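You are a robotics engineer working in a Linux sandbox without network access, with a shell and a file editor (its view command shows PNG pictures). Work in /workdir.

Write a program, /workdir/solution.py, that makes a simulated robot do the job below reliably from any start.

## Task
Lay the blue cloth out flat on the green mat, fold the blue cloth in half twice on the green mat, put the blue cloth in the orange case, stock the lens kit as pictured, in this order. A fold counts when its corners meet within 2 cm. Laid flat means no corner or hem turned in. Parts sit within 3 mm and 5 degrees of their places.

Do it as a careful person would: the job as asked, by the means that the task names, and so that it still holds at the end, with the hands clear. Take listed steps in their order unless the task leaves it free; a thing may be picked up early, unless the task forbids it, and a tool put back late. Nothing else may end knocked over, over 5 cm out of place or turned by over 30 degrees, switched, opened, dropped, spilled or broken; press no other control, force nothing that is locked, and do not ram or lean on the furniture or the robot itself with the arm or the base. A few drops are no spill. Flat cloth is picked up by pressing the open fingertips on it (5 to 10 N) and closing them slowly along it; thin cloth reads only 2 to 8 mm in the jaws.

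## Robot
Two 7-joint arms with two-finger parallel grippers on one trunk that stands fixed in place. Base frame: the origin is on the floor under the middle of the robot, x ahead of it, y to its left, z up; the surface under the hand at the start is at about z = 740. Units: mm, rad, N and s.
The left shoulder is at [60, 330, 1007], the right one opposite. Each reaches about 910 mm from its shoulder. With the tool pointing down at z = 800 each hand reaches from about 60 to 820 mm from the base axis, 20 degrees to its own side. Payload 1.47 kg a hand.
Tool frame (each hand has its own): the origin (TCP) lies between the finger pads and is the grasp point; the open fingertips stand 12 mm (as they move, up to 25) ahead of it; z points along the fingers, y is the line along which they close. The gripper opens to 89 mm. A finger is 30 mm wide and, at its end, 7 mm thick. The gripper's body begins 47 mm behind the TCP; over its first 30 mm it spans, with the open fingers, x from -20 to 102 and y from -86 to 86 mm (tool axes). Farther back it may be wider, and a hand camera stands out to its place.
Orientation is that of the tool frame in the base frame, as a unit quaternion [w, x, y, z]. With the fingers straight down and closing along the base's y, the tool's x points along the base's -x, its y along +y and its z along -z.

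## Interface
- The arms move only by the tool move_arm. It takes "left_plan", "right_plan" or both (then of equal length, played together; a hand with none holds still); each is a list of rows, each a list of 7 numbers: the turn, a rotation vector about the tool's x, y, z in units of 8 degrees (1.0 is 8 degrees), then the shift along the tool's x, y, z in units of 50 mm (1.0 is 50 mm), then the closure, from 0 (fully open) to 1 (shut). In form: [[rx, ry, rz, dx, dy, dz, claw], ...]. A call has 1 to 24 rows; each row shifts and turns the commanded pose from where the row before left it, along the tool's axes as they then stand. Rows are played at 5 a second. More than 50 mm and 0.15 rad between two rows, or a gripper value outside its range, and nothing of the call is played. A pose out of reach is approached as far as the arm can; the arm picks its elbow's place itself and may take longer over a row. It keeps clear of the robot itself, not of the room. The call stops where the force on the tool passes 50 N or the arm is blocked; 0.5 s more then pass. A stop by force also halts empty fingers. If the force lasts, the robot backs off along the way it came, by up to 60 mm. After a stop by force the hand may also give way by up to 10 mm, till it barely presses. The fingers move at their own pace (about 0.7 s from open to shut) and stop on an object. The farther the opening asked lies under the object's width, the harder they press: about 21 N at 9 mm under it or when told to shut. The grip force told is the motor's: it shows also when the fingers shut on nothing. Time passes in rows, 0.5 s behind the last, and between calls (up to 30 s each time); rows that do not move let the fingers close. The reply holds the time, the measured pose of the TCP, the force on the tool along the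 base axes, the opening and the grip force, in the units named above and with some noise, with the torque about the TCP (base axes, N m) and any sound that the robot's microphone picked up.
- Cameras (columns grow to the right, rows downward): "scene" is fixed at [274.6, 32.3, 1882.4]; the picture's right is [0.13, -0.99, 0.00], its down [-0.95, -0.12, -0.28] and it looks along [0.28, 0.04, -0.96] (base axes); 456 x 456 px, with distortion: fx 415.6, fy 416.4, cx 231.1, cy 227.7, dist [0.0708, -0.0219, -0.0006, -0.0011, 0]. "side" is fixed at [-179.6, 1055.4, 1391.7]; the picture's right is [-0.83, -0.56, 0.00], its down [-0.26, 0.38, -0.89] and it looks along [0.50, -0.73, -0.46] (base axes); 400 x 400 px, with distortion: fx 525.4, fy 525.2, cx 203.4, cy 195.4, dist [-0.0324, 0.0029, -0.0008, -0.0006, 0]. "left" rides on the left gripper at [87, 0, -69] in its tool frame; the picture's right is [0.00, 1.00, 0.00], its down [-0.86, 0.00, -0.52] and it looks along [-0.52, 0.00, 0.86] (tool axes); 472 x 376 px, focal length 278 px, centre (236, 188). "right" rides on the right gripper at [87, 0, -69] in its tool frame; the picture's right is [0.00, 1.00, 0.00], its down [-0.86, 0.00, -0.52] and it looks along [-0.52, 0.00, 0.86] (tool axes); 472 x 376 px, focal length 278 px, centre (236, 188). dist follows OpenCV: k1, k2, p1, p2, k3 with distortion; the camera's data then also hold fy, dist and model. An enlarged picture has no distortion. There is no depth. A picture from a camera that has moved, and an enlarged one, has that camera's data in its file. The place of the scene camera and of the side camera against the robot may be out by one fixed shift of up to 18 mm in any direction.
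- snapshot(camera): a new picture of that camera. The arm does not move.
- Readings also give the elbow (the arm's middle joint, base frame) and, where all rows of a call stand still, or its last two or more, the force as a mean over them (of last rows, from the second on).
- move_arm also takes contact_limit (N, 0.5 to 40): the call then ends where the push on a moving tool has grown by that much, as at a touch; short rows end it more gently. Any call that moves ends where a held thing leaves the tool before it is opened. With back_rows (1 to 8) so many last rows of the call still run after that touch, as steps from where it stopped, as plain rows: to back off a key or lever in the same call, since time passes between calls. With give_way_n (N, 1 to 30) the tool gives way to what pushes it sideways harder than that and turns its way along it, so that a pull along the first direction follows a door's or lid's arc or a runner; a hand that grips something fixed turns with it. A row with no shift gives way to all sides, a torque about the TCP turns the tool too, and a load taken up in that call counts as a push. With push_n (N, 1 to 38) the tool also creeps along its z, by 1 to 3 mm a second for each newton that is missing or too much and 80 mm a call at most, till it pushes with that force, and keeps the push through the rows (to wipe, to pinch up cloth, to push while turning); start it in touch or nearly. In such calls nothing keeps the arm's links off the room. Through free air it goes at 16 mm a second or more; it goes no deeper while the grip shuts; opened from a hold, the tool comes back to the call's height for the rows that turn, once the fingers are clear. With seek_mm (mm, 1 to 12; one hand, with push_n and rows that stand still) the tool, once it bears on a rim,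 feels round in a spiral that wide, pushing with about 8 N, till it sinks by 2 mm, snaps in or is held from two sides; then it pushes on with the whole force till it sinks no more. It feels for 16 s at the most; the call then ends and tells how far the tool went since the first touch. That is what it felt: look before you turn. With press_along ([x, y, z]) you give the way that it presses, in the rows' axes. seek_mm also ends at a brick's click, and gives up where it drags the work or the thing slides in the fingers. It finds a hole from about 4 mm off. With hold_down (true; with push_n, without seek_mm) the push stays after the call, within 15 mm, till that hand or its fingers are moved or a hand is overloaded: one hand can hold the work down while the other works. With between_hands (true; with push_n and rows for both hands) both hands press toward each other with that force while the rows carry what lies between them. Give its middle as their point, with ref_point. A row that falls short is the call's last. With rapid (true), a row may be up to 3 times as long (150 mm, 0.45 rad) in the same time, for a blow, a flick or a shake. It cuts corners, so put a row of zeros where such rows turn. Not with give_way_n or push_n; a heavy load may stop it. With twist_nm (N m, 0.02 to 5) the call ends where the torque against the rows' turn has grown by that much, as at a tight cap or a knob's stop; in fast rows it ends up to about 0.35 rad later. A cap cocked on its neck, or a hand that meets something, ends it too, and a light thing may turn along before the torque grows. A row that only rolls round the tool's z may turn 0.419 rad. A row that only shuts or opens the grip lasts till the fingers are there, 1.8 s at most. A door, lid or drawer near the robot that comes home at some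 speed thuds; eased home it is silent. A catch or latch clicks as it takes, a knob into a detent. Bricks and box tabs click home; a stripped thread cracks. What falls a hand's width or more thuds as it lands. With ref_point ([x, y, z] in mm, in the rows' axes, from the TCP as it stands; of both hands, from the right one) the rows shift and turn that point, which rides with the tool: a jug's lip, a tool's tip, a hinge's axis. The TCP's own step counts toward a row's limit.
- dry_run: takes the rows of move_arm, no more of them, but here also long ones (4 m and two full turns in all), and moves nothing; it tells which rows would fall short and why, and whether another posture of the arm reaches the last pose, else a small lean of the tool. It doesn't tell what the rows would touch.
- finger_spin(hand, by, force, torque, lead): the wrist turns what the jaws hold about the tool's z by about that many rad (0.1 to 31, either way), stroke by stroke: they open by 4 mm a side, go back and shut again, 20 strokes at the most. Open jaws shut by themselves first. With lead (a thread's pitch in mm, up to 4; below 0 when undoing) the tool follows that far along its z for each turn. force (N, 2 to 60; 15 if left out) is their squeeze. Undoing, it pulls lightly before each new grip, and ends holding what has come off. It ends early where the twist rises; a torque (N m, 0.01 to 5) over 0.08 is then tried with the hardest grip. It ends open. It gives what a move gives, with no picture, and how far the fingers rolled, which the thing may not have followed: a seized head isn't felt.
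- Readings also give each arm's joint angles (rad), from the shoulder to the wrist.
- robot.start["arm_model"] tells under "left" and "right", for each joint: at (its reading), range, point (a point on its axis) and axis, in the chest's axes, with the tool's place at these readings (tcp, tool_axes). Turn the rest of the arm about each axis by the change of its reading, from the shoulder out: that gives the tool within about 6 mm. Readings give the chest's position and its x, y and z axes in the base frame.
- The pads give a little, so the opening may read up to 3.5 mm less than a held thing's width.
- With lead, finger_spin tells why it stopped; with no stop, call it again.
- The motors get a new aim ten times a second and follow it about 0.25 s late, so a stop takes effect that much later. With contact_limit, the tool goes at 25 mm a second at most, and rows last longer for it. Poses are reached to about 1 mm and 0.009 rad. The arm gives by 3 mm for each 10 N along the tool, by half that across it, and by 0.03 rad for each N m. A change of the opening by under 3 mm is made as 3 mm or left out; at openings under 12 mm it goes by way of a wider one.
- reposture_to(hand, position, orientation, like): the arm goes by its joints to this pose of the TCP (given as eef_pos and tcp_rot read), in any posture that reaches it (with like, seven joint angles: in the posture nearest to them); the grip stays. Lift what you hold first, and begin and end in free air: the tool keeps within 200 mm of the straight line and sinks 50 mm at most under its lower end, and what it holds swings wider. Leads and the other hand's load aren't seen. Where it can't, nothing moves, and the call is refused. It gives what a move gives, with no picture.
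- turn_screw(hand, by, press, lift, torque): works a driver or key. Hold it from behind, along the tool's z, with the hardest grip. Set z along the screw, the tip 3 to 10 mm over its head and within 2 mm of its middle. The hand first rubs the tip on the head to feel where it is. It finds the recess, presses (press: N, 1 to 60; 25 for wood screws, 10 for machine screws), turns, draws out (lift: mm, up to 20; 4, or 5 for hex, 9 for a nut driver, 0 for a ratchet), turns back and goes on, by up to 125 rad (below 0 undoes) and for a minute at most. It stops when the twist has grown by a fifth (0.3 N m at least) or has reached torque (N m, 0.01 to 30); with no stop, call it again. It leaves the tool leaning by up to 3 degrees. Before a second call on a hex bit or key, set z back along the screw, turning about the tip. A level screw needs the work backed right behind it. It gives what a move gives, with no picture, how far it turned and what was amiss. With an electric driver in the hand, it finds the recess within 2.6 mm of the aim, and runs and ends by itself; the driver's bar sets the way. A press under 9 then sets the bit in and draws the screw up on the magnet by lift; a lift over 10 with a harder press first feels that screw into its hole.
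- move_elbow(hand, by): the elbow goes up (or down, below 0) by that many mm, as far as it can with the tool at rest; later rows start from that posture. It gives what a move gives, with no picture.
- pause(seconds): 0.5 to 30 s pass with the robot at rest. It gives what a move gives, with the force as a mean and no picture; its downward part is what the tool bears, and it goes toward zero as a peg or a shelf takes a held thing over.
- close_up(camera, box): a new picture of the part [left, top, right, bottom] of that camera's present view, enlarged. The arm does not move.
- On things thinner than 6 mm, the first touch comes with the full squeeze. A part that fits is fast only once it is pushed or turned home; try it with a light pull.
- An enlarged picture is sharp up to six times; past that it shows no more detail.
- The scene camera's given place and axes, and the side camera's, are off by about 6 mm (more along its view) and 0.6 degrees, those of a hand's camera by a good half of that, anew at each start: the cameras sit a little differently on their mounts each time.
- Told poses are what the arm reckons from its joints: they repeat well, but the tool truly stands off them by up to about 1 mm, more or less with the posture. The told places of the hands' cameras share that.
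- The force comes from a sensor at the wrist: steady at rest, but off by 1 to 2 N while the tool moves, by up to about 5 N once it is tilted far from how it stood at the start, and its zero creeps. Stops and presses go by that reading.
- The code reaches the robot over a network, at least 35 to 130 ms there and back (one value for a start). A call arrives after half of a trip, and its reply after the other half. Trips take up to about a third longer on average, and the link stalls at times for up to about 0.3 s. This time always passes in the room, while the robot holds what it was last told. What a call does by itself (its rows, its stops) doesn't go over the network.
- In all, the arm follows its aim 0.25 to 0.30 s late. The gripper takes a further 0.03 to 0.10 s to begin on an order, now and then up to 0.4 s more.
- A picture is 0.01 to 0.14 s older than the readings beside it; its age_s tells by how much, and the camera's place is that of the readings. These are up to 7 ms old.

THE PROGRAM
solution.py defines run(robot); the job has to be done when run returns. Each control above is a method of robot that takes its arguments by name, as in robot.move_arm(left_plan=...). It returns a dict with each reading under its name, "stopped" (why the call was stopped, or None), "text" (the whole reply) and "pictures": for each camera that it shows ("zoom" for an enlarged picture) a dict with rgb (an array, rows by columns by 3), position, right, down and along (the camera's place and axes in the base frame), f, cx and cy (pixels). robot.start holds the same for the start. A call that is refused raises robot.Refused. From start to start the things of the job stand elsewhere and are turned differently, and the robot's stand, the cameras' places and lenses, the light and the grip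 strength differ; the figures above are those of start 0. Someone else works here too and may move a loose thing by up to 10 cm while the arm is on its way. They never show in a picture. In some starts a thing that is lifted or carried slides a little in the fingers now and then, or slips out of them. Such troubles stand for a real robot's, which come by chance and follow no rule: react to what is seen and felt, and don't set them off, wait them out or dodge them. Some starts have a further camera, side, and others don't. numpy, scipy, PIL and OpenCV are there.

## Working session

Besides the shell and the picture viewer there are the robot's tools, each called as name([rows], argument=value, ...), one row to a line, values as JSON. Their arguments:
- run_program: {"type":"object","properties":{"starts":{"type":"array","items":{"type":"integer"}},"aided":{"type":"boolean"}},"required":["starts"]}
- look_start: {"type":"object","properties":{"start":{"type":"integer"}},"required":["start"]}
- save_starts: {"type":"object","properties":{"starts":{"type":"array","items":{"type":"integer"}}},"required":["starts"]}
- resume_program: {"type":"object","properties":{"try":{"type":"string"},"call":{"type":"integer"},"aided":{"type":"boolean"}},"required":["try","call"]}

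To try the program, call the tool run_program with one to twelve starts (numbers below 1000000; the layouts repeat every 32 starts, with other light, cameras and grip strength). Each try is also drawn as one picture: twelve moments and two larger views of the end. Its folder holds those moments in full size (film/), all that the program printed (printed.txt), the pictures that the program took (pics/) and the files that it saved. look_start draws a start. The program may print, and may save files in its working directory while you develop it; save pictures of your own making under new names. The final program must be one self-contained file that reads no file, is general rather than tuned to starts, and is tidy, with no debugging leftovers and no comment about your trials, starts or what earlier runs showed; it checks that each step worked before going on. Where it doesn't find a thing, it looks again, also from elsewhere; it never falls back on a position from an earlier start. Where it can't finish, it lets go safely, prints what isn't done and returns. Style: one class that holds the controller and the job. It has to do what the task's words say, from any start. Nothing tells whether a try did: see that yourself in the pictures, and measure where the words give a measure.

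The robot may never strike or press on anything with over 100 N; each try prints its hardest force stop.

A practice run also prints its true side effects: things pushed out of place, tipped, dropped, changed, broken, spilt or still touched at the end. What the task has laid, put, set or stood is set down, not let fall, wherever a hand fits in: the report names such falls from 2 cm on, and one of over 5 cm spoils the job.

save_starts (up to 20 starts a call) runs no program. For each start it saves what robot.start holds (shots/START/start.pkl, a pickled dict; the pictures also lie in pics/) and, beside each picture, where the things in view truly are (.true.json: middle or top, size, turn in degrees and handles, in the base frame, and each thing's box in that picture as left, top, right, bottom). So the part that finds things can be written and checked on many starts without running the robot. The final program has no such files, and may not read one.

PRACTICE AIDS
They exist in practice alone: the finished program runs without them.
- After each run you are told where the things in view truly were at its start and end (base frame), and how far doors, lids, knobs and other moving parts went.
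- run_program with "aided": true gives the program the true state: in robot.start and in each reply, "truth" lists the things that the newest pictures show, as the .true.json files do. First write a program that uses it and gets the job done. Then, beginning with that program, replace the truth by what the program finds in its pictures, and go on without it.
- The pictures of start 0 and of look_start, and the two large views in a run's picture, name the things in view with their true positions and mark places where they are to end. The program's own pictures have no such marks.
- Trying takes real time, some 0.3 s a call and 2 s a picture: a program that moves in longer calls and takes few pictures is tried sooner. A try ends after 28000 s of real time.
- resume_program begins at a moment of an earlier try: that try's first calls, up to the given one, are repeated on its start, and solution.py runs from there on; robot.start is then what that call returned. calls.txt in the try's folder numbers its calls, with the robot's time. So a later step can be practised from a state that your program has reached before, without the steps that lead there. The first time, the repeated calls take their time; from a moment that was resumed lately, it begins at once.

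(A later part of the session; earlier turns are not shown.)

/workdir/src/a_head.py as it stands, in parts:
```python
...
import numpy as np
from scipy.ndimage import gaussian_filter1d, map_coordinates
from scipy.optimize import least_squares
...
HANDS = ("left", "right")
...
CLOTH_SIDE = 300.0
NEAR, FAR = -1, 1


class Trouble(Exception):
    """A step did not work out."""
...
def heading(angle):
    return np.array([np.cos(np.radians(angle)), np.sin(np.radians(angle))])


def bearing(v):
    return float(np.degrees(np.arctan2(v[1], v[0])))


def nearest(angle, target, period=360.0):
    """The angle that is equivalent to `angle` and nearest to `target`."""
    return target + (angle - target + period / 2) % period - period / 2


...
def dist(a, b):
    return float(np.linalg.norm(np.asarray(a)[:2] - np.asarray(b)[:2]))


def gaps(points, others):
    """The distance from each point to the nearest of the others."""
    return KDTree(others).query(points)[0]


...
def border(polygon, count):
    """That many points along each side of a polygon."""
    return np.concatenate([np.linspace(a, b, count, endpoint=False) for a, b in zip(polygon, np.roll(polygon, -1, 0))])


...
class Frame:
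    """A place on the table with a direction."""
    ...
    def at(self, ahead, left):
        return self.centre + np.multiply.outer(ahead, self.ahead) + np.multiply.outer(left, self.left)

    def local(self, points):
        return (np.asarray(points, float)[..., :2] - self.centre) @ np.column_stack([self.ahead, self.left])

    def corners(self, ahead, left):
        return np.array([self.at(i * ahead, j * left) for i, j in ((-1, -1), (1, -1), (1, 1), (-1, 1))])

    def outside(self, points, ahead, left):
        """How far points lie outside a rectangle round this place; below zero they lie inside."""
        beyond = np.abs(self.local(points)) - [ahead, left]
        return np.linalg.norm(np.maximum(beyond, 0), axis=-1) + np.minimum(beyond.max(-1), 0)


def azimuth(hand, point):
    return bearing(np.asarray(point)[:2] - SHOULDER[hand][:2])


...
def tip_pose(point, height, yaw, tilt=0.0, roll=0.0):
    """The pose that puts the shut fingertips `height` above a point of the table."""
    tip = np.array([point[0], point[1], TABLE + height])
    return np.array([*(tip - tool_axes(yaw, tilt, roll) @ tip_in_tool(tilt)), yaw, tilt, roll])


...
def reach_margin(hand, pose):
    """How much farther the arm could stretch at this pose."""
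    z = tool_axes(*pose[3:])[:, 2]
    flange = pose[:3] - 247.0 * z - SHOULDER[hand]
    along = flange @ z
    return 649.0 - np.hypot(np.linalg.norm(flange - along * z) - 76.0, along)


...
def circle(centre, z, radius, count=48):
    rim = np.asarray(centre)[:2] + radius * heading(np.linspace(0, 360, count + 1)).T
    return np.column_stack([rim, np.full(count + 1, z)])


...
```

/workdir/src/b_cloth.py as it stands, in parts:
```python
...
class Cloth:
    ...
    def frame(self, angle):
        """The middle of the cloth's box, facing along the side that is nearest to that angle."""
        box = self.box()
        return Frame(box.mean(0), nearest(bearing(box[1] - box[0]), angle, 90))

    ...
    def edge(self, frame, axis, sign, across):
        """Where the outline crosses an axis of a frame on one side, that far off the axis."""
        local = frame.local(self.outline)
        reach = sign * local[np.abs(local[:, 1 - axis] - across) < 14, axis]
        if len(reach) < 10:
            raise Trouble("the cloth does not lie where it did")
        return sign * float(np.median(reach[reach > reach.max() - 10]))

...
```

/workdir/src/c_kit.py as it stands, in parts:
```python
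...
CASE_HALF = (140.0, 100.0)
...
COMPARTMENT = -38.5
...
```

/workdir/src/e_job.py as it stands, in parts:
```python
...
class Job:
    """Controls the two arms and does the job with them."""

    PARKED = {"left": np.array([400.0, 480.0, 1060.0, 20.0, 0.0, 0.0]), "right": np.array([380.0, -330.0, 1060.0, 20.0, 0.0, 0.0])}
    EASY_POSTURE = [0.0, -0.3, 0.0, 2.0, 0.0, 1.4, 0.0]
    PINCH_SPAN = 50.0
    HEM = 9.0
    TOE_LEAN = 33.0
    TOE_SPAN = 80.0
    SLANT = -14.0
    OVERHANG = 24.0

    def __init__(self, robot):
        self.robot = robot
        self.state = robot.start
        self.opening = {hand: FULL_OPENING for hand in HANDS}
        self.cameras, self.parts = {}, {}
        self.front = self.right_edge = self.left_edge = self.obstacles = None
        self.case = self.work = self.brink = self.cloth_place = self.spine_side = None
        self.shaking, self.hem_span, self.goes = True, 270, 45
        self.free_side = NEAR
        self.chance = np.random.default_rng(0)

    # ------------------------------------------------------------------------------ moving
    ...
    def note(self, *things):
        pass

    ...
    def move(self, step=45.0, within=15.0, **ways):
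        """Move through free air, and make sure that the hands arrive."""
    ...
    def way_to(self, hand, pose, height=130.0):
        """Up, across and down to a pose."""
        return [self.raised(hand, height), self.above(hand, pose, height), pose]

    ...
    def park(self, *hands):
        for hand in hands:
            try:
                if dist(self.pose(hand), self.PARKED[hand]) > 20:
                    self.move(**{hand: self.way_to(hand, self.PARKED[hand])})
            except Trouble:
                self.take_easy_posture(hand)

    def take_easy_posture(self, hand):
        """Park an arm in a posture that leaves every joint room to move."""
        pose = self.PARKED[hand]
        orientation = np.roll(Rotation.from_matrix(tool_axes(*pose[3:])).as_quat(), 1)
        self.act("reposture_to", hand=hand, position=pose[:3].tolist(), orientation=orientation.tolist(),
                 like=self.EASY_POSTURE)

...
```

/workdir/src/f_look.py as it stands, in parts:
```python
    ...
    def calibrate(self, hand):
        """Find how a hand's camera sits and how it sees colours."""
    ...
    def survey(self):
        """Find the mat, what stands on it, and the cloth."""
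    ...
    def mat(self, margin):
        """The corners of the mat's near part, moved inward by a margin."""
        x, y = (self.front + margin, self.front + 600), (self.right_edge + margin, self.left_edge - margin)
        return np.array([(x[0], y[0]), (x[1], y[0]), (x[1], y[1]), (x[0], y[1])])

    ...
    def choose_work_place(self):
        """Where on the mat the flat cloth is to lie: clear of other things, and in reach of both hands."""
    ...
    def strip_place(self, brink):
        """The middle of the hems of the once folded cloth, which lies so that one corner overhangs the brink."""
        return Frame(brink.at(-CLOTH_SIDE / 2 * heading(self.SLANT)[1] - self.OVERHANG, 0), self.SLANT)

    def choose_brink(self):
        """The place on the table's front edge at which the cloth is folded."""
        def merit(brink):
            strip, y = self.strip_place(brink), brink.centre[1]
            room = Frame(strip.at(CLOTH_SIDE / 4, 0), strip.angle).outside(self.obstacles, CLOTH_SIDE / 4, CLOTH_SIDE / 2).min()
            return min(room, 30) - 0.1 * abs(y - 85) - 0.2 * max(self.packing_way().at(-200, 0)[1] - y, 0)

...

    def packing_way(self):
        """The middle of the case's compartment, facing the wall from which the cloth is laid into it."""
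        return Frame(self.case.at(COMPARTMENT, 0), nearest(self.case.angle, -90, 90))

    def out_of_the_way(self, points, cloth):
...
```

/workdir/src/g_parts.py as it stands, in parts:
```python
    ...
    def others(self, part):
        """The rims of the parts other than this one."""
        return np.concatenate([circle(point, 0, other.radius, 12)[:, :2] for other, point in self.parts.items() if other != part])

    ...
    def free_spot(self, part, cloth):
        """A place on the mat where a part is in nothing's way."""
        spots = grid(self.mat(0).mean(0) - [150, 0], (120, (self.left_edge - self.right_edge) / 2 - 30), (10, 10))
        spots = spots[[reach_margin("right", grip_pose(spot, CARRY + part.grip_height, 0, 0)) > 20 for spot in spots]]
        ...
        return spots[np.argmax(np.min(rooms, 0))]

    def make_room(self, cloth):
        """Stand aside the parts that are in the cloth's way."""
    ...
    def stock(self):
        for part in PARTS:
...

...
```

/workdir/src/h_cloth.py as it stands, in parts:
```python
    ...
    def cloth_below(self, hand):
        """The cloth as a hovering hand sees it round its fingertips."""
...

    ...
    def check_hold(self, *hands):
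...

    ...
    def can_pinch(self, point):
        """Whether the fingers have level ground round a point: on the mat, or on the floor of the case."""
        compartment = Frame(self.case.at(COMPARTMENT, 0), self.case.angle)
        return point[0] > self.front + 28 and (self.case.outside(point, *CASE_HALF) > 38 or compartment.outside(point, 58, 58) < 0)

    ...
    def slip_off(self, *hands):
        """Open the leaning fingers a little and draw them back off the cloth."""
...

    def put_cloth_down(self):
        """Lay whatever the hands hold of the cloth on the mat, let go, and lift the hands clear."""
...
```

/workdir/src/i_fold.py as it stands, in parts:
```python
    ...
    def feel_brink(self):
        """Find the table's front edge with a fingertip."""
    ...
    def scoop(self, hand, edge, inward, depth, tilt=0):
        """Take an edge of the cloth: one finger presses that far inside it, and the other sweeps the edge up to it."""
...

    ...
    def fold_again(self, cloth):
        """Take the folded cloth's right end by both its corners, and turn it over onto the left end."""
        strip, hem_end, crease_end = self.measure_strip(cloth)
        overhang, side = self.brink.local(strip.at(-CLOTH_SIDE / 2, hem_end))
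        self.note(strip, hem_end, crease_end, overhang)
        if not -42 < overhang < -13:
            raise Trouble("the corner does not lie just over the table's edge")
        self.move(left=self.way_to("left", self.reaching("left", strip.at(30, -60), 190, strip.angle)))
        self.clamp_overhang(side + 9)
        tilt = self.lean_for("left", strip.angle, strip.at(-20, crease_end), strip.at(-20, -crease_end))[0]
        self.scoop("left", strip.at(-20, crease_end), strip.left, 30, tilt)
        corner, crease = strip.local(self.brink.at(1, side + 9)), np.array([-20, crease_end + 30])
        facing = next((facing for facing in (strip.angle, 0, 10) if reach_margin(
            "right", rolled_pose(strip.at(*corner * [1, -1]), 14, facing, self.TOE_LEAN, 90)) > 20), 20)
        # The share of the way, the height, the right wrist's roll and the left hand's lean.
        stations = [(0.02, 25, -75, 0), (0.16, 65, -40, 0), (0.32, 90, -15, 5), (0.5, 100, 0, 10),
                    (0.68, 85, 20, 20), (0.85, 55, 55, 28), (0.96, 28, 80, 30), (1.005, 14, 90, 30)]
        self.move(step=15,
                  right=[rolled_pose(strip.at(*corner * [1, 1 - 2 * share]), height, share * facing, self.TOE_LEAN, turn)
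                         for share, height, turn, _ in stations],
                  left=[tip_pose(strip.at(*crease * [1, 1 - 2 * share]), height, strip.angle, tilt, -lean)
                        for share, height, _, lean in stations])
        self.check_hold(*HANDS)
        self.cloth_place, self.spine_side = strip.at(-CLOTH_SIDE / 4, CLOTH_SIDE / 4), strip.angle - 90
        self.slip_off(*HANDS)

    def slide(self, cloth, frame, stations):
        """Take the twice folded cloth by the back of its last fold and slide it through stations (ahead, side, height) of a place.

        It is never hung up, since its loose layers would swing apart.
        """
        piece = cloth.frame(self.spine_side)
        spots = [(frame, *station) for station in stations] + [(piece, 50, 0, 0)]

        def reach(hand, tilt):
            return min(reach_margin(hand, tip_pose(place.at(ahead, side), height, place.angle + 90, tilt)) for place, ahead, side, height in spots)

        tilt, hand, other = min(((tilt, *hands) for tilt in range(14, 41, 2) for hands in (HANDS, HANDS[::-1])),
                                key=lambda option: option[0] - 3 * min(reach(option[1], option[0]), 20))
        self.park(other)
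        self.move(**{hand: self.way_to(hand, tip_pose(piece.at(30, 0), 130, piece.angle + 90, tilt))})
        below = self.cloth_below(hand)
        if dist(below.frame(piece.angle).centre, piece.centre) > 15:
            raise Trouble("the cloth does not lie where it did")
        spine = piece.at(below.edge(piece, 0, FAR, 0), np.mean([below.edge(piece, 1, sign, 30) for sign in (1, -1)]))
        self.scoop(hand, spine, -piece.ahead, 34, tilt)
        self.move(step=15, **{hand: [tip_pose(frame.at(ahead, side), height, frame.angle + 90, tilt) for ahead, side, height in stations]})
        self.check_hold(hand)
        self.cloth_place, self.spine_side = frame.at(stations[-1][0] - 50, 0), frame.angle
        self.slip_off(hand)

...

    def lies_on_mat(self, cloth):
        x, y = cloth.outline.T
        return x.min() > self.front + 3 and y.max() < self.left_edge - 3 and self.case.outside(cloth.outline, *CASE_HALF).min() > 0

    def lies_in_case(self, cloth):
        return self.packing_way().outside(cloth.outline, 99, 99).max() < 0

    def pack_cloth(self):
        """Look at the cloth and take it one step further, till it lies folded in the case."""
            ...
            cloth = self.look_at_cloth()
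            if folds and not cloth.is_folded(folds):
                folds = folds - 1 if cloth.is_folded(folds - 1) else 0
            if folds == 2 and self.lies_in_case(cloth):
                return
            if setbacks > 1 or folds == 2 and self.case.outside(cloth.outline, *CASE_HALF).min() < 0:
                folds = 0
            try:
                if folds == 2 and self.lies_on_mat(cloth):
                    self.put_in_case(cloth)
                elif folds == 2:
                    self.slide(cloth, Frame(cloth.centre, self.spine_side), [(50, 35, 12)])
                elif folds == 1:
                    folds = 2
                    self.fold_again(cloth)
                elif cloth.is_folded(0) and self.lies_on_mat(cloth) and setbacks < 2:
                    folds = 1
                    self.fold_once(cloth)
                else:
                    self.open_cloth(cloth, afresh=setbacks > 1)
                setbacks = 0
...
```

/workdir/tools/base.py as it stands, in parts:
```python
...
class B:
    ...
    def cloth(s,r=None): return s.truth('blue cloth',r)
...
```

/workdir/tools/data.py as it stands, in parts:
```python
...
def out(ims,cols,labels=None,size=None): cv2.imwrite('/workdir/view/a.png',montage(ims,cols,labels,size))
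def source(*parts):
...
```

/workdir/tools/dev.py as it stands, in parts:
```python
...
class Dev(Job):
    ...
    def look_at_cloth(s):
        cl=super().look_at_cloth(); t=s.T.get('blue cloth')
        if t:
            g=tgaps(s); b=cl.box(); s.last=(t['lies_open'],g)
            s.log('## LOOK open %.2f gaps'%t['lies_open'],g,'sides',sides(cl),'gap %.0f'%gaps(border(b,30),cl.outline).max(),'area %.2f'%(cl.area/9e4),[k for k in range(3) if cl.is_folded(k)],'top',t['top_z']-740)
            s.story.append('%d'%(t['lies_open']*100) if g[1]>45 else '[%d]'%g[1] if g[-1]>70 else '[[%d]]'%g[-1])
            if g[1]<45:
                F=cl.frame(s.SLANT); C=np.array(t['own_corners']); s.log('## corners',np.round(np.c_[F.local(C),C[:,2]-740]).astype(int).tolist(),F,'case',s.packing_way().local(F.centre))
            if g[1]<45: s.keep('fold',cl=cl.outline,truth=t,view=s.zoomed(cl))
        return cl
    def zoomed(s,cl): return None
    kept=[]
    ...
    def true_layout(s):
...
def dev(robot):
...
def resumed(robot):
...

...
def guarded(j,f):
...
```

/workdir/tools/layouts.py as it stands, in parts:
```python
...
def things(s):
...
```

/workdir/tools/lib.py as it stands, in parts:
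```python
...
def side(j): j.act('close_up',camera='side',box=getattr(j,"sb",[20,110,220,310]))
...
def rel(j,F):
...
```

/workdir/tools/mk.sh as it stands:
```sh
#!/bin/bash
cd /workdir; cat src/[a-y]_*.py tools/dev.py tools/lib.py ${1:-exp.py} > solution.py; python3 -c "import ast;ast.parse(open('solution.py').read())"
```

```bash
cd /workdir; sed -n 76,130p runs/071*/calls.txt | cut -c1-100
```

```text
76 210.1 s move_arm
77 210.1 s close_up
78 210.2 s snapshot
79 214.0 s move_arm
80 219.7 s move_arm
81 222.7 s move_arm
82 224.7 s move_arm
83 228.9 s move_arm
84 232.4 s move_arm
85 233.5 s pause
86 233.5 s close_up
87 237.6 s move_arm
88 238.6 s pause
89 238.7 s snapshot
90 239.9 s pause
91 239.9 s snapshot
92 242.8 s move_arm
93 244.6 s move_arm
94 246.5 s move_arm
95 256.1 s move_arm
96 257.1 s move_arm
97 259.0 s move_arm
98 262.4 s move_arm
99 266.8 s move_arm
100 267.7 s move_arm
101 269.9 s move_arm
102 271.1 s move_arm
103 274.2 s move_arm
104 278.2 s move_arm
105 279.3 s pause
106 279.3 s close_up
107 282.1 s move_arm
108 283.1 s pause
109 283.1 s snapshot
110 284.6 s move_arm
111 289.4 s move_arm
112 291.5 s move_arm
113 293.7 s move_arm
114 296.9 s move_arm
115 299.4 s move_arm
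116 301.4 s move_arm
117 304.6 s move_arm
118 306.1 s move_arm
119 311.7 s move_arm
120 314.1 s move_arm
121 316.2 s move_arm
122 317.5 s move_arm
123 319.3 s move_arm
124 323.5 s move_arm
125 326.3 s move_arm
126 327.3 s pause
127 327.4 s close_up
128 331.1 s move_arm
129 335.1 s move_arm
130 336.1 s pause
```

```bash
cd /workdir; python3 - <<'P'
import re
s=open('src/i_fold.py').read()
a=s.index('    def slide(self'); b=s.index('    def lies_on_mat')
new='''    def course(self, hitch):
        """The places and heights through which the fingers tow the folded cloth from a hitch into the case."""
        way, spine = self.packing_way(), np.array([-CLOTH_SIDE / 4, 0, CLOTH_SIDE / 4])
        wall = way.local(self.case.corners(*CASE_HALF))[:, 0].min()
        gates = [Frame(way.at(ahead, 0), way.angle) for ahead in np.arange(wall - 30, -70, 15)]
        gate = max(gates, key=lambda gate: min(gaps(gate.at(-TRAIL - 30, spine), self.obstacles).min(), 20))
        course = [(place, np.interp(self.case.outside(place.at(30, spine), *CASE_HALF).min(), (5, 65), (42, 12)))
                  for place in trailing(hitch, gate)]
        return course + [(Frame(way.at(ahead, 0), way.angle), height) for ahead, height in ((-59, 42), (11, 25), (58, 14))]

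    def put_in_case(self, cloth):
        """Tow the folded cloth by the back of its last fold over the case's rim and down into its compartment.

        It is neither hung up nor pulled sideways, since its loose layers would then shift.
        """
        piece = cloth.frame(self.spine_side)
        course = self.course(Frame(piece.at(41, 0), piece.angle))

        def poses(course, tilt):
            return [tip_pose(place.centre, height, place.angle + 90, tilt) for place, height in course]

        tilt, hand, other = min(((tilt, *hands) for tilt in range(14, 41, 2) for hands in (HANDS, HANDS[::-1])), key=lambda option:
                                option[0] - 3 * min(20, *(reach_margin(option[1], pose) for pose in poses(course, option[0]))))
        self.park(other)
        self.move(**{hand: self.way_to(hand, tip_pose(piece.at(30, 0), 130, piece.angle + 90, tilt))})
        below = self.cloth_below(hand)
        if dist(below.frame(piece.angle).centre, piece.centre) > 15:
            raise Trouble("the cloth does not lie where it did")
        spine = piece.at(below.edge(piece, 0, FAR, 0), np.mean([below.edge(piece, 1, sign, 30) for sign in (1, -1)]))
        self.scoop(hand, spine, -piece.ahead, 34, tilt)
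        self.move(step=16, **{hand: poses(self.course(Frame(spine - 34 * piece.ahead, piece.angle)), tilt)[1:]})
        self.check_hold(hand)
        self.cloth_place = self.packing_way().centre
        self.slip_off(hand)

'''
s=s[:a]+new+s[b:]
s=s.replace('''                if folds == 2 and self.lies_on_mat(cloth):
                    self.put_in_case(cloth)
                elif folds == 2:
                    self.slide(cloth, Frame(cloth.centre, self.spine_side), [(50, 35, 12)])
''','''                if folds == 2:
                    self.put_in_case(cloth)
''')
s=s.replace("(0.96, 28, 80, 30), (1.005, 14, 90, 30)]","(self.lap - 0.045, 28, 80, 30), (self.lap, 14, 90, 30)]")
open('src/i_fold.py','w').write(s)
s=open('src/e_job.py').read()
s=s.replace("        self.free_side = NEAR\n","        self.free_side = NEAR\n        self.lap = 1.035\n")
open('src/e_job.py','w').write(s)
s=open('src/a_head.py').read()
s=s.replace("from scipy.ndimage","from scipy.interpolate import CubicHermiteSpline\nfrom scipy.ndimage")
s=s.replace("NEAR, FAR = -1, 1\n","TRAIL = 114.0\nNEAR, FAR = -1, 1\n")
s=s.replace('''def azimuth(hand, point):''','''def trailing(start, goal):
    """The places through which a hitch takes what trails behind it from one place to another without a skid."""
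    tails = [place.at(-TRAIL, 0) for place in (start, goal)]
    track = CubicHermiteSpline([0, 1], tails, [0.8 * dist(*tails) * place.ahead for place in (start, goal)])
    places = [start]
    for share in np.linspace(0, 1, 400):
        angle = nearest(bearing(track(share, 1)), places[-1].angle)
        place = Frame(track(share) + TRAIL * heading(angle), angle)
        if dist(place.centre, places[-1].centre) > 11 or share == 1:
            places.append(place)
    return places


def azimuth(hand, point):''')
open('src/a_head.py','w').write(s)
P
cat > tools/t_slide.py <<'P'
import sys,time; sys.path.insert(0,'/workdir/tools')
from data import *
import layouts
S=source(); globals().update(S); exec(open('/workdir/tools/dev.py').read())
class R: start={}
ims=[]
for s in range(32):
    j=Job(R); j.T=T=layouts.things(s); j.log=lambda *a:None; Dev.true_layout(j)
    k=.36; im=np.full((220,400,3),255,np.uint8)
    P=lambda p:np.round(np.stack([180-np.asarray(p)[...,1]*k,220-(np.asarray(p)[...,0]-280)*k],-1)).astype(np.int32)
    cv2.fillPoly(im,[P(j.mat(0))],(170,220,170))
    for p in P(j.obstacles): cv2.circle(im,tuple(map(int,p)),1,(0,100,255),-1)
    st=j.strip_place(j.brink); strip=Frame(st.at(75,0),st.angle); piece=Frame(st.at(75,75),st.angle-90); way=j.packing_way()
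    C=j.course(Frame(piece.at(41,0),piece.angle))
    for F,h in C[::3]+C[-1:]: cv2.polylines(im,[P(Frame(F.at(-41,0),F.angle).corners(75,75))],True,(255,0,0) if h<40 else (255,160,0))
    cv2.polylines(im,[P(np.array([F.centre for F,h in C]))],False,(0,0,0),2)
    tl={hand:next((t for t in range(0,60,2) if min(reach_margin(hand,tip_pose(F.centre,h,F.angle+90,t)) for F,h in C)>20),99) for hand in HANDS}
    print(s,len(C),'maxang %d'%max(F.angle for F,h in C),'minx %d'%(min(F.at(-114,-75)[0] for F,h in C)-j.front),tl,end=' | ')
    ims.append(im)
out(ims,4,list(range(32)))
P
python3 tools/t_slide.py
```

```text
0 42 maxang -14 minx 35 {'left': 24, 'right': 28} | 1 32 maxang -45 minx 34 {'left': 99, 'right': 8} | 2 47 maxang -9 minx 35 {'left': 99, 'right': 99} | 3 26 maxang -57 minx 34 {'left': 99, 'right': 0} | 4 42 maxang -28 minx 35 {'left': 99, 'right': 26} | 5 45 maxang -39 minx 34 {'left': 99, 'right': 0} | 6 38 maxang -26 minx 35 {'left': 99, 'right': 24} | 7 41 maxang -37 minx 34 {'left': 99, 'right': 28} | 8 28 maxang -54 minx 34 {'left': 32, 'right': 0} | 9 37 maxang -23 minx 35 {'left': 99, 'right': 26} | 10 46 maxang -34 minx 34 {'left': 99, 'right': 12} | 11 45 maxang -25 minx 34 {'left': 99, 'right': 36} | 12 37 maxang -51 minx 34 {'left': 99, 'right': 0} | 13 40 maxang -30 minx 35 {'left': 28, 'right': 0} | 14 53 maxang -54 minx 33 {'left': 99, 'right': 0} | 15 39 maxang -22 minx 35 {'left': 52, 'right': 18} | 16 49 maxang -25 minx 34 {'left': 99, 'right': 12} | 17 32 maxang -30 minx 35 {'left': 99, 'right': 4} | 18 45 maxang -21 minx 35 {'left': 99, 'right': 24} | 19 35 maxang -48 minx 34 {'left': 14, 'right': 20} | 20 46 maxang -10 minx 35 {'left': 10, 'right': 52} | 21 29 maxang -53 minx 34 {'left': 22, 'right': 16} | 22 36 maxang -37 minx 34 {'left':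 99, 'right': 0} | 23 41 maxang -17 minx 35 {'left': 34, 'right': 24} | 24 43 maxang -25 minx 35 {'left': 44, 'right': 6} | 25 37 maxang -30 minx 35 {'left': 36, 'right': 8} | 26 37 maxang -38 minx 34 {'left': 99, 'right': 12} | 27 41 maxang -17 minx 35 {'left': 14, 'right': 10} | 28 45 maxang -7 minx 35 {'left': 99, 'right': 99} | 29 34 maxang -28 minx 35 {'left': 99, 'right': 20} | 30 41 maxang -46 minx 34 {'left': 99, 'right': 0} | 31 46 maxang -7 minx 35 {'left': 0, 'right': 99} | 
```

View /workdir/view/a.png

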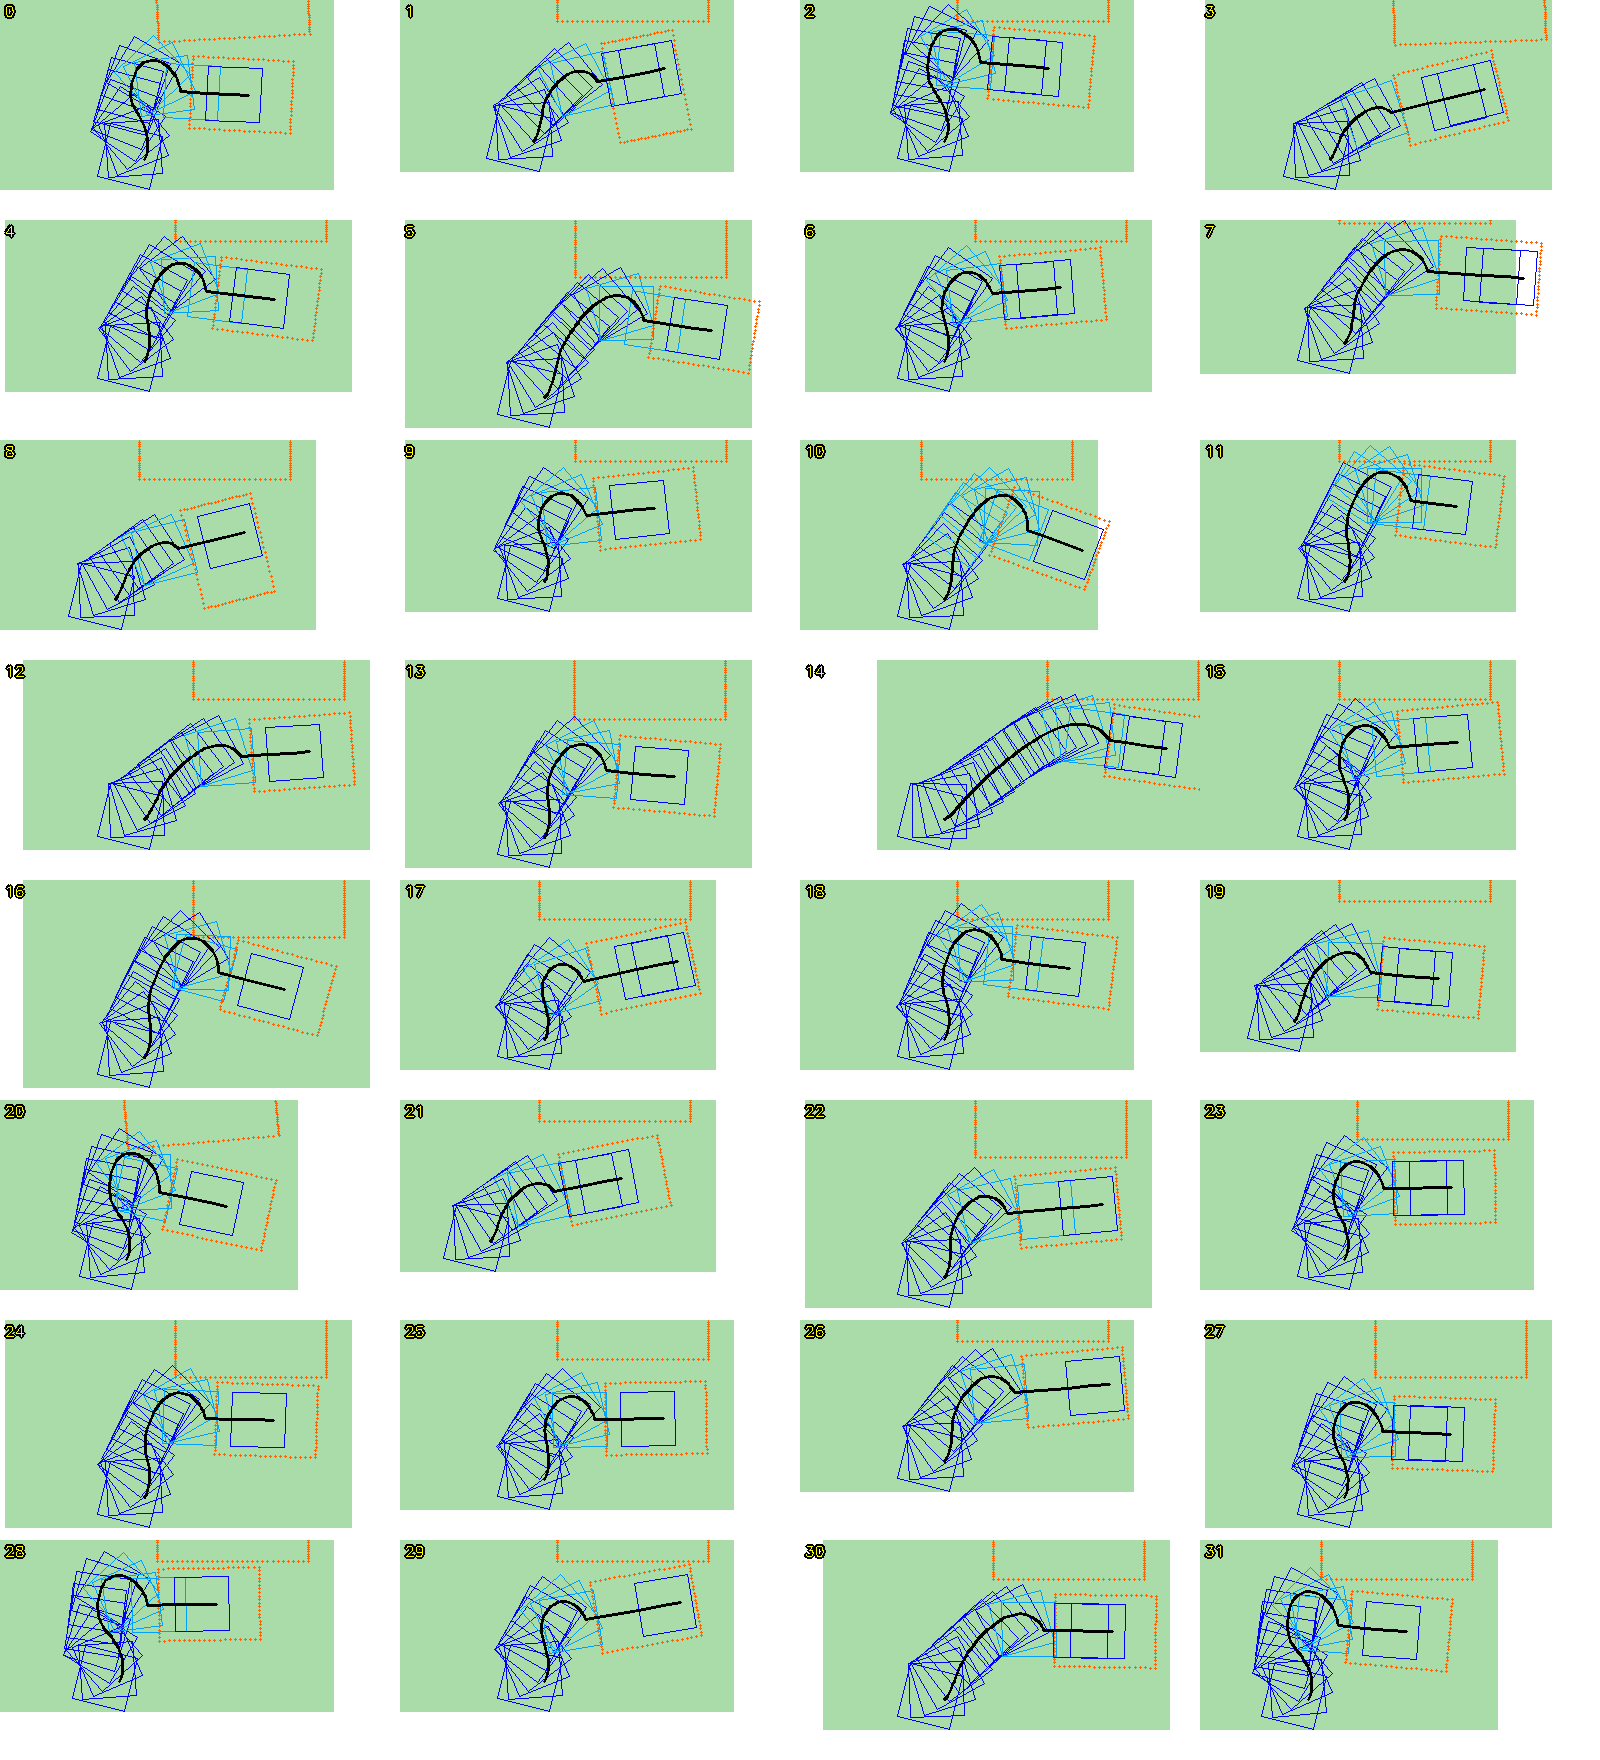

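```bash
cd /workdir; python3 - <<'P'
s=open('src/i_fold.py').read()
a=s.index('    def course(self'); b=s.index('    def lies_on_mat')
new='''    def course(self, hitch):
        """The places and heights through which the fingers tow the folded cloth from a hitch into the case."""
        way, front = self.packing_way(), ([self.bite, -15, -15], [0, 60, -60])
        places = trailing(hitch, Frame(way.at(-10, 0), way.angle))
        course = [(place, np.interp(self.case.outside(place.at(*front), *CASE_HALF).min(), (5, 55), (42, 12))) for place in places]
        return course + [(Frame(way.at(ahead - self.bite, 0), way.angle), height) for ahead, height in ((75, 30), (112, 14))]

    def put_in_case(self, cloth):
        """Tow the folded cloth by its closed corner over the case's rim and down into its compartment.

        Pulled along that diagonal, all four layers trail alike and their corners stay together.
        """
        piece = cloth.frame(self.spine_side)
        course = self.course(Frame(piece.at(43, 43), piece.angle + 45))

        def poses(course, tilt):
            return [tip_pose(place.centre, height, place.angle + 90, tilt) for place, height in course]

        tilt, hand, other = min(((tilt, *hands) for tilt in range(self.least, 41, 2) for hands in (HANDS, HANDS[::-1])), key=lambda option:
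                                option[0] - 3 * min(20, *(reach_margin(option[1], pose) for pose in poses(course, option[0]))))
        self.park(other)
        self.move(**{hand: self.way_to(hand, tip_pose(piece.at(20, 20), 130, piece.angle + 135, tilt))})
        below = self.cloth_below(hand)
        if dist(below.frame(piece.angle).centre, piece.centre) > 15:
            raise Trouble("the cloth does not lie where it did")
        corner = Frame(piece.at(below.edge(piece, 0, FAR, 40), below.edge(piece, 1, 1, 40)), piece.angle + 45)
        self.note(self.rel(piece))
        self.scoop(hand, corner.centre, -corner.ahead, self.bite, tilt)
        self.note(self.rel(piece))
        way = poses(self.course(Frame(corner.at(-self.bite, 0), corner.angle)), tilt)[1:]
        for part in np.array_split(way, 4):
            self.move(step=16, **{hand: part})
            self.note(self.rel(Frame(piece.centre, part[-1][3] - 135)))
        self.check_hold(hand)
        self.cloth_place = self.packing_way().centre
        self.slip_off(hand)

'''
s=s[:a]+new+s[b:]
s=s.replace("return self.packing_way().outside(cloth.outline, 99, 99).max() < 0","return self.compartment().outside(cloth.outline, 99, 99).max() < 0")
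s=s.replace("(self.lap - 0.045, 28, 80, 30), (self.lap, 14, 90, 30)]","(self.lap - 0.045, 28, 80, 30), (self.lap, 14, 90, 30)]")
open('src/i_fold.py','w').write(s)
s=open('src/e_job.py').read()
s=s.replace("self.lap = 1.035\n","self.lap, self.bite, self.least = 1.005, 45, 0\n")
open('src/e_job.py','w').write(s)
s=open('src/f_look.py').read()
s=s.replace('''    def packing_way(self):
        """The middle of the case's compartment, facing the wall from which the cloth is laid into it."""
        return Frame(self.case.at(COMPARTMENT, 0), nearest(self.case.angle, -90, 90))
''','''    def compartment(self):
        return Frame(self.case.at(COMPARTMENT, 0), nearest(self.case.angle, -90, 90))

    def packing_way(self):
        """The middle of the case's compartment, facing along the diagonal on which the cloth comes into it."""
        return Frame(self.compartment().centre, self.compartment().angle + 45)
''')
s=s.replace("0.2 * max(self.packing_way().at(-200, 0)[1] - y, 0)","0.2 * max(self.compartment().at(-200, 0)[1] - y, 0)")
open('src/f_look.py','w').write(s)
s=open('src/h_cloth.py').read()
s=s.replace('''        compartment = Frame(self.case.at(COMPARTMENT, 0), self.case.angle)
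        return point[0] > self.front + 28 and (self.case.outside(point, *CASE_HALF) > 38 or compartment.outside(point, 58, 58) < 0)''','''        return point[0] > self.front + 28 and (self.case.outside(point, *CASE_HALF) > 38 or self.compartment().outside(point, 58, 58) < 0)''')
open('src/h_cloth.py','w').write(s)
s=open('tools/dev.py').read()
s=s.replace("    def zoomed(s,cl)","    def rel(s,F):\n        r=rel(s,F); s.story.append(r)\n        if getattr(s,'pics',0): side(s)\n        return r\n    def zoomed(s,cl)").replace("s.packing_way().local(F.centre)","s.compartment().local(F.centre)")
open('tools/dev.py','w').write(s)
s=open('tools/t_slide.py').read()
s=s.replace("Frame(piece.at(41,0),piece.angle)","Frame(piece.at(43,43),piece.angle+45)").replace("Frame(F.at(-41,0),F.angle)","Frame(F.at(-61,0),F.angle+45)")
open('tools/t_slide.py','w').write(s)
P
python3 tools/t_slide.py
cat > exp.py <<'P'
def run(robot):
    j=resumed(robot); j.cloth_place=np.array([460.,140]); j.spine_side=-104; j.sb=[90,70,310,290]; j.pics=1
    def f():
        j.put_in_case(j.look_at_cloth()); j.put_cloth_down(); j.rel(j.compartment()); j.look_at_cloth()
    guarded(j,f)
P
tools/mk.sh
```

```text
0 27 maxang -48 minx 1 {'left': 99, 'right': 0} | 1 37 maxang -34 minx 1 {'left': 99, 'right': 0} | 2 27 maxang -50 minx 1 {'left': 99, 'right': 2} | 3 44 maxang -30 minx 1 {'left': 99, 'right': 0} | 4 32 maxang -52 minx 1 {'left': 99, 'right': 0} | 5 41 maxang -54 minx 1 {'left': 99, 'right': 0} | 6 31 maxang -40 minx 1 {'left': 99, 'right': 0} | 7 45 maxang -49 minx 1 {'left': 99, 'right': 8} | 8 38 maxang -31 minx 1 {'left': 99, 'right': 0} | 9 30 maxang -39 minx 1 {'left': 99, 'right': 0} | 10 32 maxang -59 minx 1 {'left': 99, 'right': 0} | 11 29 maxang -52 minx 1 {'left': 99, 'right': 2} | 12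 43 maxang -41 minx 1 {'left': 99, 'right': 0} | 13 33 maxang -50 minx 1 {'left': 99, 'right': 0} | 14 53 maxang -53 minx 1 {'left': 99, 'right': 0} | 15 31 maxang -40 minx 1 {'left': 99, 'right': 0} | 16 34 maxang -59 minx 1 {'left': 99, 'right': 0} | 17 38 maxang -33 minx 1 {'left': 99, 'right': 0} | 18 32 maxang -52 minx 1 {'left': 99, 'right': 0} | 19 37 maxang -50 minx 1 {'left': 99, 'right': 10} | 20 24 maxang -57 minx 1 {'left': 99, 'right': 0} | 21 38 maxang -34 minx 1 {'left': 99, 'right': 12} | 22 42 maxang -40 minx 1 {'left': 99, 'right': 0} | 23 29 maxang -44 minx 1 {'left': 99, 'right': 0} | 24 33 maxang -47 minx 1 {'left': 99, 'right': 0} | 25 31 maxang -44 minx 1 {'left': 99, 'right': 0} | 26 44 maxang -40 minx 1 {'left': 99, 'right': 0} | 27 27 maxang -47 minx 1 {'left': 99, 'right': 0} | 28 26 maxang -44 minx 1 {'left': 99, 'right': 12} | 29 38 maxang -35 minx 1 {'left': 99, 'right': 2} | 30 42 maxang -46 minx 1 {'left': 99, 'right': 0} | 31 25 maxang -50 minx 1 {'left': 99, 'right': 0} | 
```

resume_program(try="071_start14", call=127, aided=true)

```text
start 14: the program ran to its end; ended at 370 s after 36 calls; force stops 0; side effects: none; picture: runs/076_start14/film.png
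truly, at the start (base frame, mm): blue cloth middle [627.0, -12.0, 762.0], its own corners [[585.0, 70.0, 742.0], [581.0, -25.0, 741.0], [645.0, -141.0, 741.0], [726.0, 49.0, 741.0]], 26% lying open; green mat top [675.0, -195.0, 740.0], turned 90.0 degrees; orange case top [654.0, -460.0, 744.0], turned 82.0 degrees; lens kit case middle [649.0, -498.0, 754.0], turned -98.0 degrees; lens fluid bottle middle [440.0, -330.0, 778.0], turned 69.0 degrees; swab tube middle [527.0, -308.0, 781.0], turned -157.0 degrees; tissue pot middle [486.0, -400.0, 763.0], turned -135.0 degrees; pen torch middle [471.0, -605.0, 772.0], turned -140.0 degrees; pocket microscope middle [428.0, -512.0, 764.0], turned 123.0 degrees
truly, at the end (base frame, mm): blue cloth middle [656.0, -453.0, 748.0], its own corners [[602.0, -371.0, 745.0], [597.0, -378.0, 749.0], [600.0, -376.0, 747.0], [602.0, -370.0, 746.0]], 25% lying open; green mat top [675.0, -195.0, 740.0], turned 90.0 degrees; orange case top [654.0, -460.0, 744.0], turned 82.0 degrees; lens kit case middle [649.0, -498.0, 754.0], turned -98.0 degrees; lens fluid bottle middle [440.0, -330.0, 778.0], turned 69.0 degrees; swab tube middle [542.0, -357.0, 753.0], turned -169.0 degrees; tissue pot middle [486.0, -400.0, 763.0], turned -135.0 degrees; pen torch middle [471.0, -605.0, 772.0], turned -140.0 degrees; pocket microscope middle [428.0, -512.0, 764.0], turned 123.0 degrees
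[[10]] C (4,-5|10) (5,-3|7) (6,-3|8) (6,-3|8) (6,-4|9) (7,-2|10) (7,-3|9) [[9]] 99s
```

```bash
cd /workdir; python3 - <<'P'
s=open('src/i_fold.py').read()
a=s.index('    def course(self'); b=s.index('    def lies_on_mat')
new='''    def put_in_case(self, cloth):
        """Tow the folded cloth by its closed corner over the case's rim and down into its compartment.

        Pulled along that diagonal, all four layers trail alike and their corners stay together.
        """
        piece = cloth.frame(self.spine_side)

        def poses(corner, tilt):
            return [tip_pose(place.centre, height, place.angle + 90, tilt) for place, height in self.course(corner)]

        corner = Frame(piece.at(CLOTH_SIDE / 4, CLOTH_SIDE / 4), piece.angle + 45)
        tilt = next((tilt for tilt in range(0, 40, 4) if min(reach_margin("right", pose) for pose in poses(corner, tilt)) > 25), 40)
        self.park("left")
        self.move(right=self.way_to("right", tip_pose(piece.at(20, 20), 130, corner.angle + 90, tilt)))
        below = self.cloth_below("right")
        if dist(below.frame(piece.angle).centre, piece.centre) > 15:
            raise Trouble("the cloth does not lie where it did")
        corner = Frame(piece.at(below.edge(piece, 0, FAR, 40), below.edge(piece, 1, 1, 40)), corner.angle)
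        self.scoop("right", corner.centre, -corner.ahead, self.BITE, tilt)
        self.move(step=16, right=poses(corner, tilt)[1:])
        self.check_hold("right")
        self.cloth_place = self.compartment().centre
        self.slip_off("right")

'''
s=s[:a]+new+s[b:]
s=s.replace("(self.lap - 0.045, 28, 80, 30), (self.lap, 14, 90, 30)]","(0.97, 28, 80, 30), (1.015, 14, 90, 30)]")
s=s.rstrip('\n')+'''

    # ------------------------------------------------------------------------------ the whole job

    def prepare(self):
        """Get to know the cameras and the table, and clear the room that the cloth needs."""
        for hand in HANDS:
            self.take_easy_posture(hand)
        for hand in HANDS:
            self.calibrate(hand)
        cloth = self.survey()
        self.cloth_place, self.work, self.brink = cloth.centre, self.choose_work_place(), self.choose_brink()
        self.make_room(cloth)
        self.feel_brink()

    def run(self):
        self.prepare()
        self.pack_cloth()
        self.stock()
'''
open('src/i_fold.py','w').write(s)
s=open('src/e_job.py').read()
s=s.replace("        self.lap, self.bite, self.least = 1.005, 45, 0\n","").replace("    OVERHANG = 24.0\n","    OVERHANG = 24.0\n    BITE = 45.0\n")
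open('src/e_job.py','w').write(s)
s=open('src/f_look.py').read()
a=s.index('    def packing_way(self')
s=s[:a]+'''    def course(self, corner):
        """The places and heights through which the fingers tow the folded cloth by a corner into the case."""
        goal, front = Frame(self.compartment().centre, self.compartment().angle + 45), ([self.BITE, -15, -15], [0, 60, -60])
        places = trailing(Frame(corner.at(-self.BITE, 0), corner.angle), Frame(goal.at(-10, 0), goal.angle))
        course = [(place, np.interp(self.case.outside(place.at(*front), *CASE_HALF).min(), (5, 55), (42, 12))) for place in places]
        return course + [(Frame(goal.at(ahead - self.BITE, 0), goal.angle), height) for ahead, height in ((75, 30), (116, 14))]

    def out_of_the_way(self, points, cloth):
        """How far points lie outside the room that the cloth and the hands on it will take."""
        strip = self.strip_place(self.brink)
        course = self.course(Frame(strip.at(CLOTH_SIDE / 2, 0), strip.angle - 45))
        towed = [Frame(place.at(self.BITE - 106, 0), place.angle + 45).outside(points, 75, 75) - 40 for place, _ in course]
        return np.min([Frame(self.work.at(-170, 165), self.work.angle).outside(points, 400, 400), *towed,
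                       Frame(self.brink.at(70, 175), 0).outside(points, 200, 380), gaps(points, cloth.outline) - 130], 0)
'''
open('src/f_look.py','w').write(s)
P
cat > tools/t_room.py <<'P'
import sys,time; sys.path.insert(0,'/workdir/tools')
from data import *
import layouts
S=source(); globals().update(S); exec(open('/workdir/tools/dev.py').read())
class R: start={}
ims=[]; N=[]
for s in range(32):
    j=Job(R); j.T=T=layouts.things(s); j.log=lambda *a:None; Dev.true_layout(j)
    k=.36; im=np.full((220,400,3),255,np.uint8)
    P=lambda p:np.round(np.stack([150-np.asarray(p)[...,1]*k,220-(np.asarray(p)[...,0]-280)*k],-1)).astype(np.int32)
    cv2.fillPoly(im,[P(j.mat(0))],(170,220,170))
    for p in P(j.obstacles): cv2.circle(im,tuple(map(int,p)),1,(0,100,255),-1)
    class cl: outline=border(np.array(T['blue cloth']['own_corners'])[:,:2],10)
    st=j.strip_place(j.brink)
    C=j.course(Frame(st.at(150,0),st.angle-45))
    for F,h in C[::4]+C[-1:]: cv2.polylines(im,[P(Frame(F.at(-61,0),F.angle+45).corners(75,75))],True,(255,0,0) if h<40 else (255,160,0))
    cv2.polylines(im,[P(j.work.corners(150,150))],True,(255,0,255)); n=0; worst=99
    for part in sorted(j.parts,key=lambda part:j.out_of_the_way(j.parts[part],cl)):
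        p=j.parts[part]; bad=j.out_of_the_way(p,cl)<0; cv2.circle(im,tuple(map(int,P(p))),int(part.radius*k),(0,0,255) if bad else (0,0,0),-1)
        if bad:
            q=j.free_spot(part,cl); j.parts[part]=q; cv2.circle(im,tuple(map(int,P(q))),int(part.radius*k),(0,0,0),1); n+=1; worst=min(worst,j.out_of_the_way(q,cl),gaps(q,j.others(part))-40)
    N.append((n,int(worst)))
    ims.append(im)
print(N,np.mean([n for n,_ in N]))
out(ims,4,list(range(32)))
P
python3 tools/t_room.py
```

```text
[(1, 22), (1, 45), (3, 27), (3, 17), (3, 11), (3, 7), (2, 29), (5, -17), (3, 14), (3, 27), (5, -8), (3, 17), (2, 13), (2, 13), (3, 12), (5, 12), (2, 35), (5, -5), (2, 25), (2, 10), (2, 7), (2, 21), (4, 11), (3, 21), (2, 17), (5, 7), (5, -3), (1, 48), (1, 67), (3, 12), (2, 9), (2, 35)] 2.8125
```

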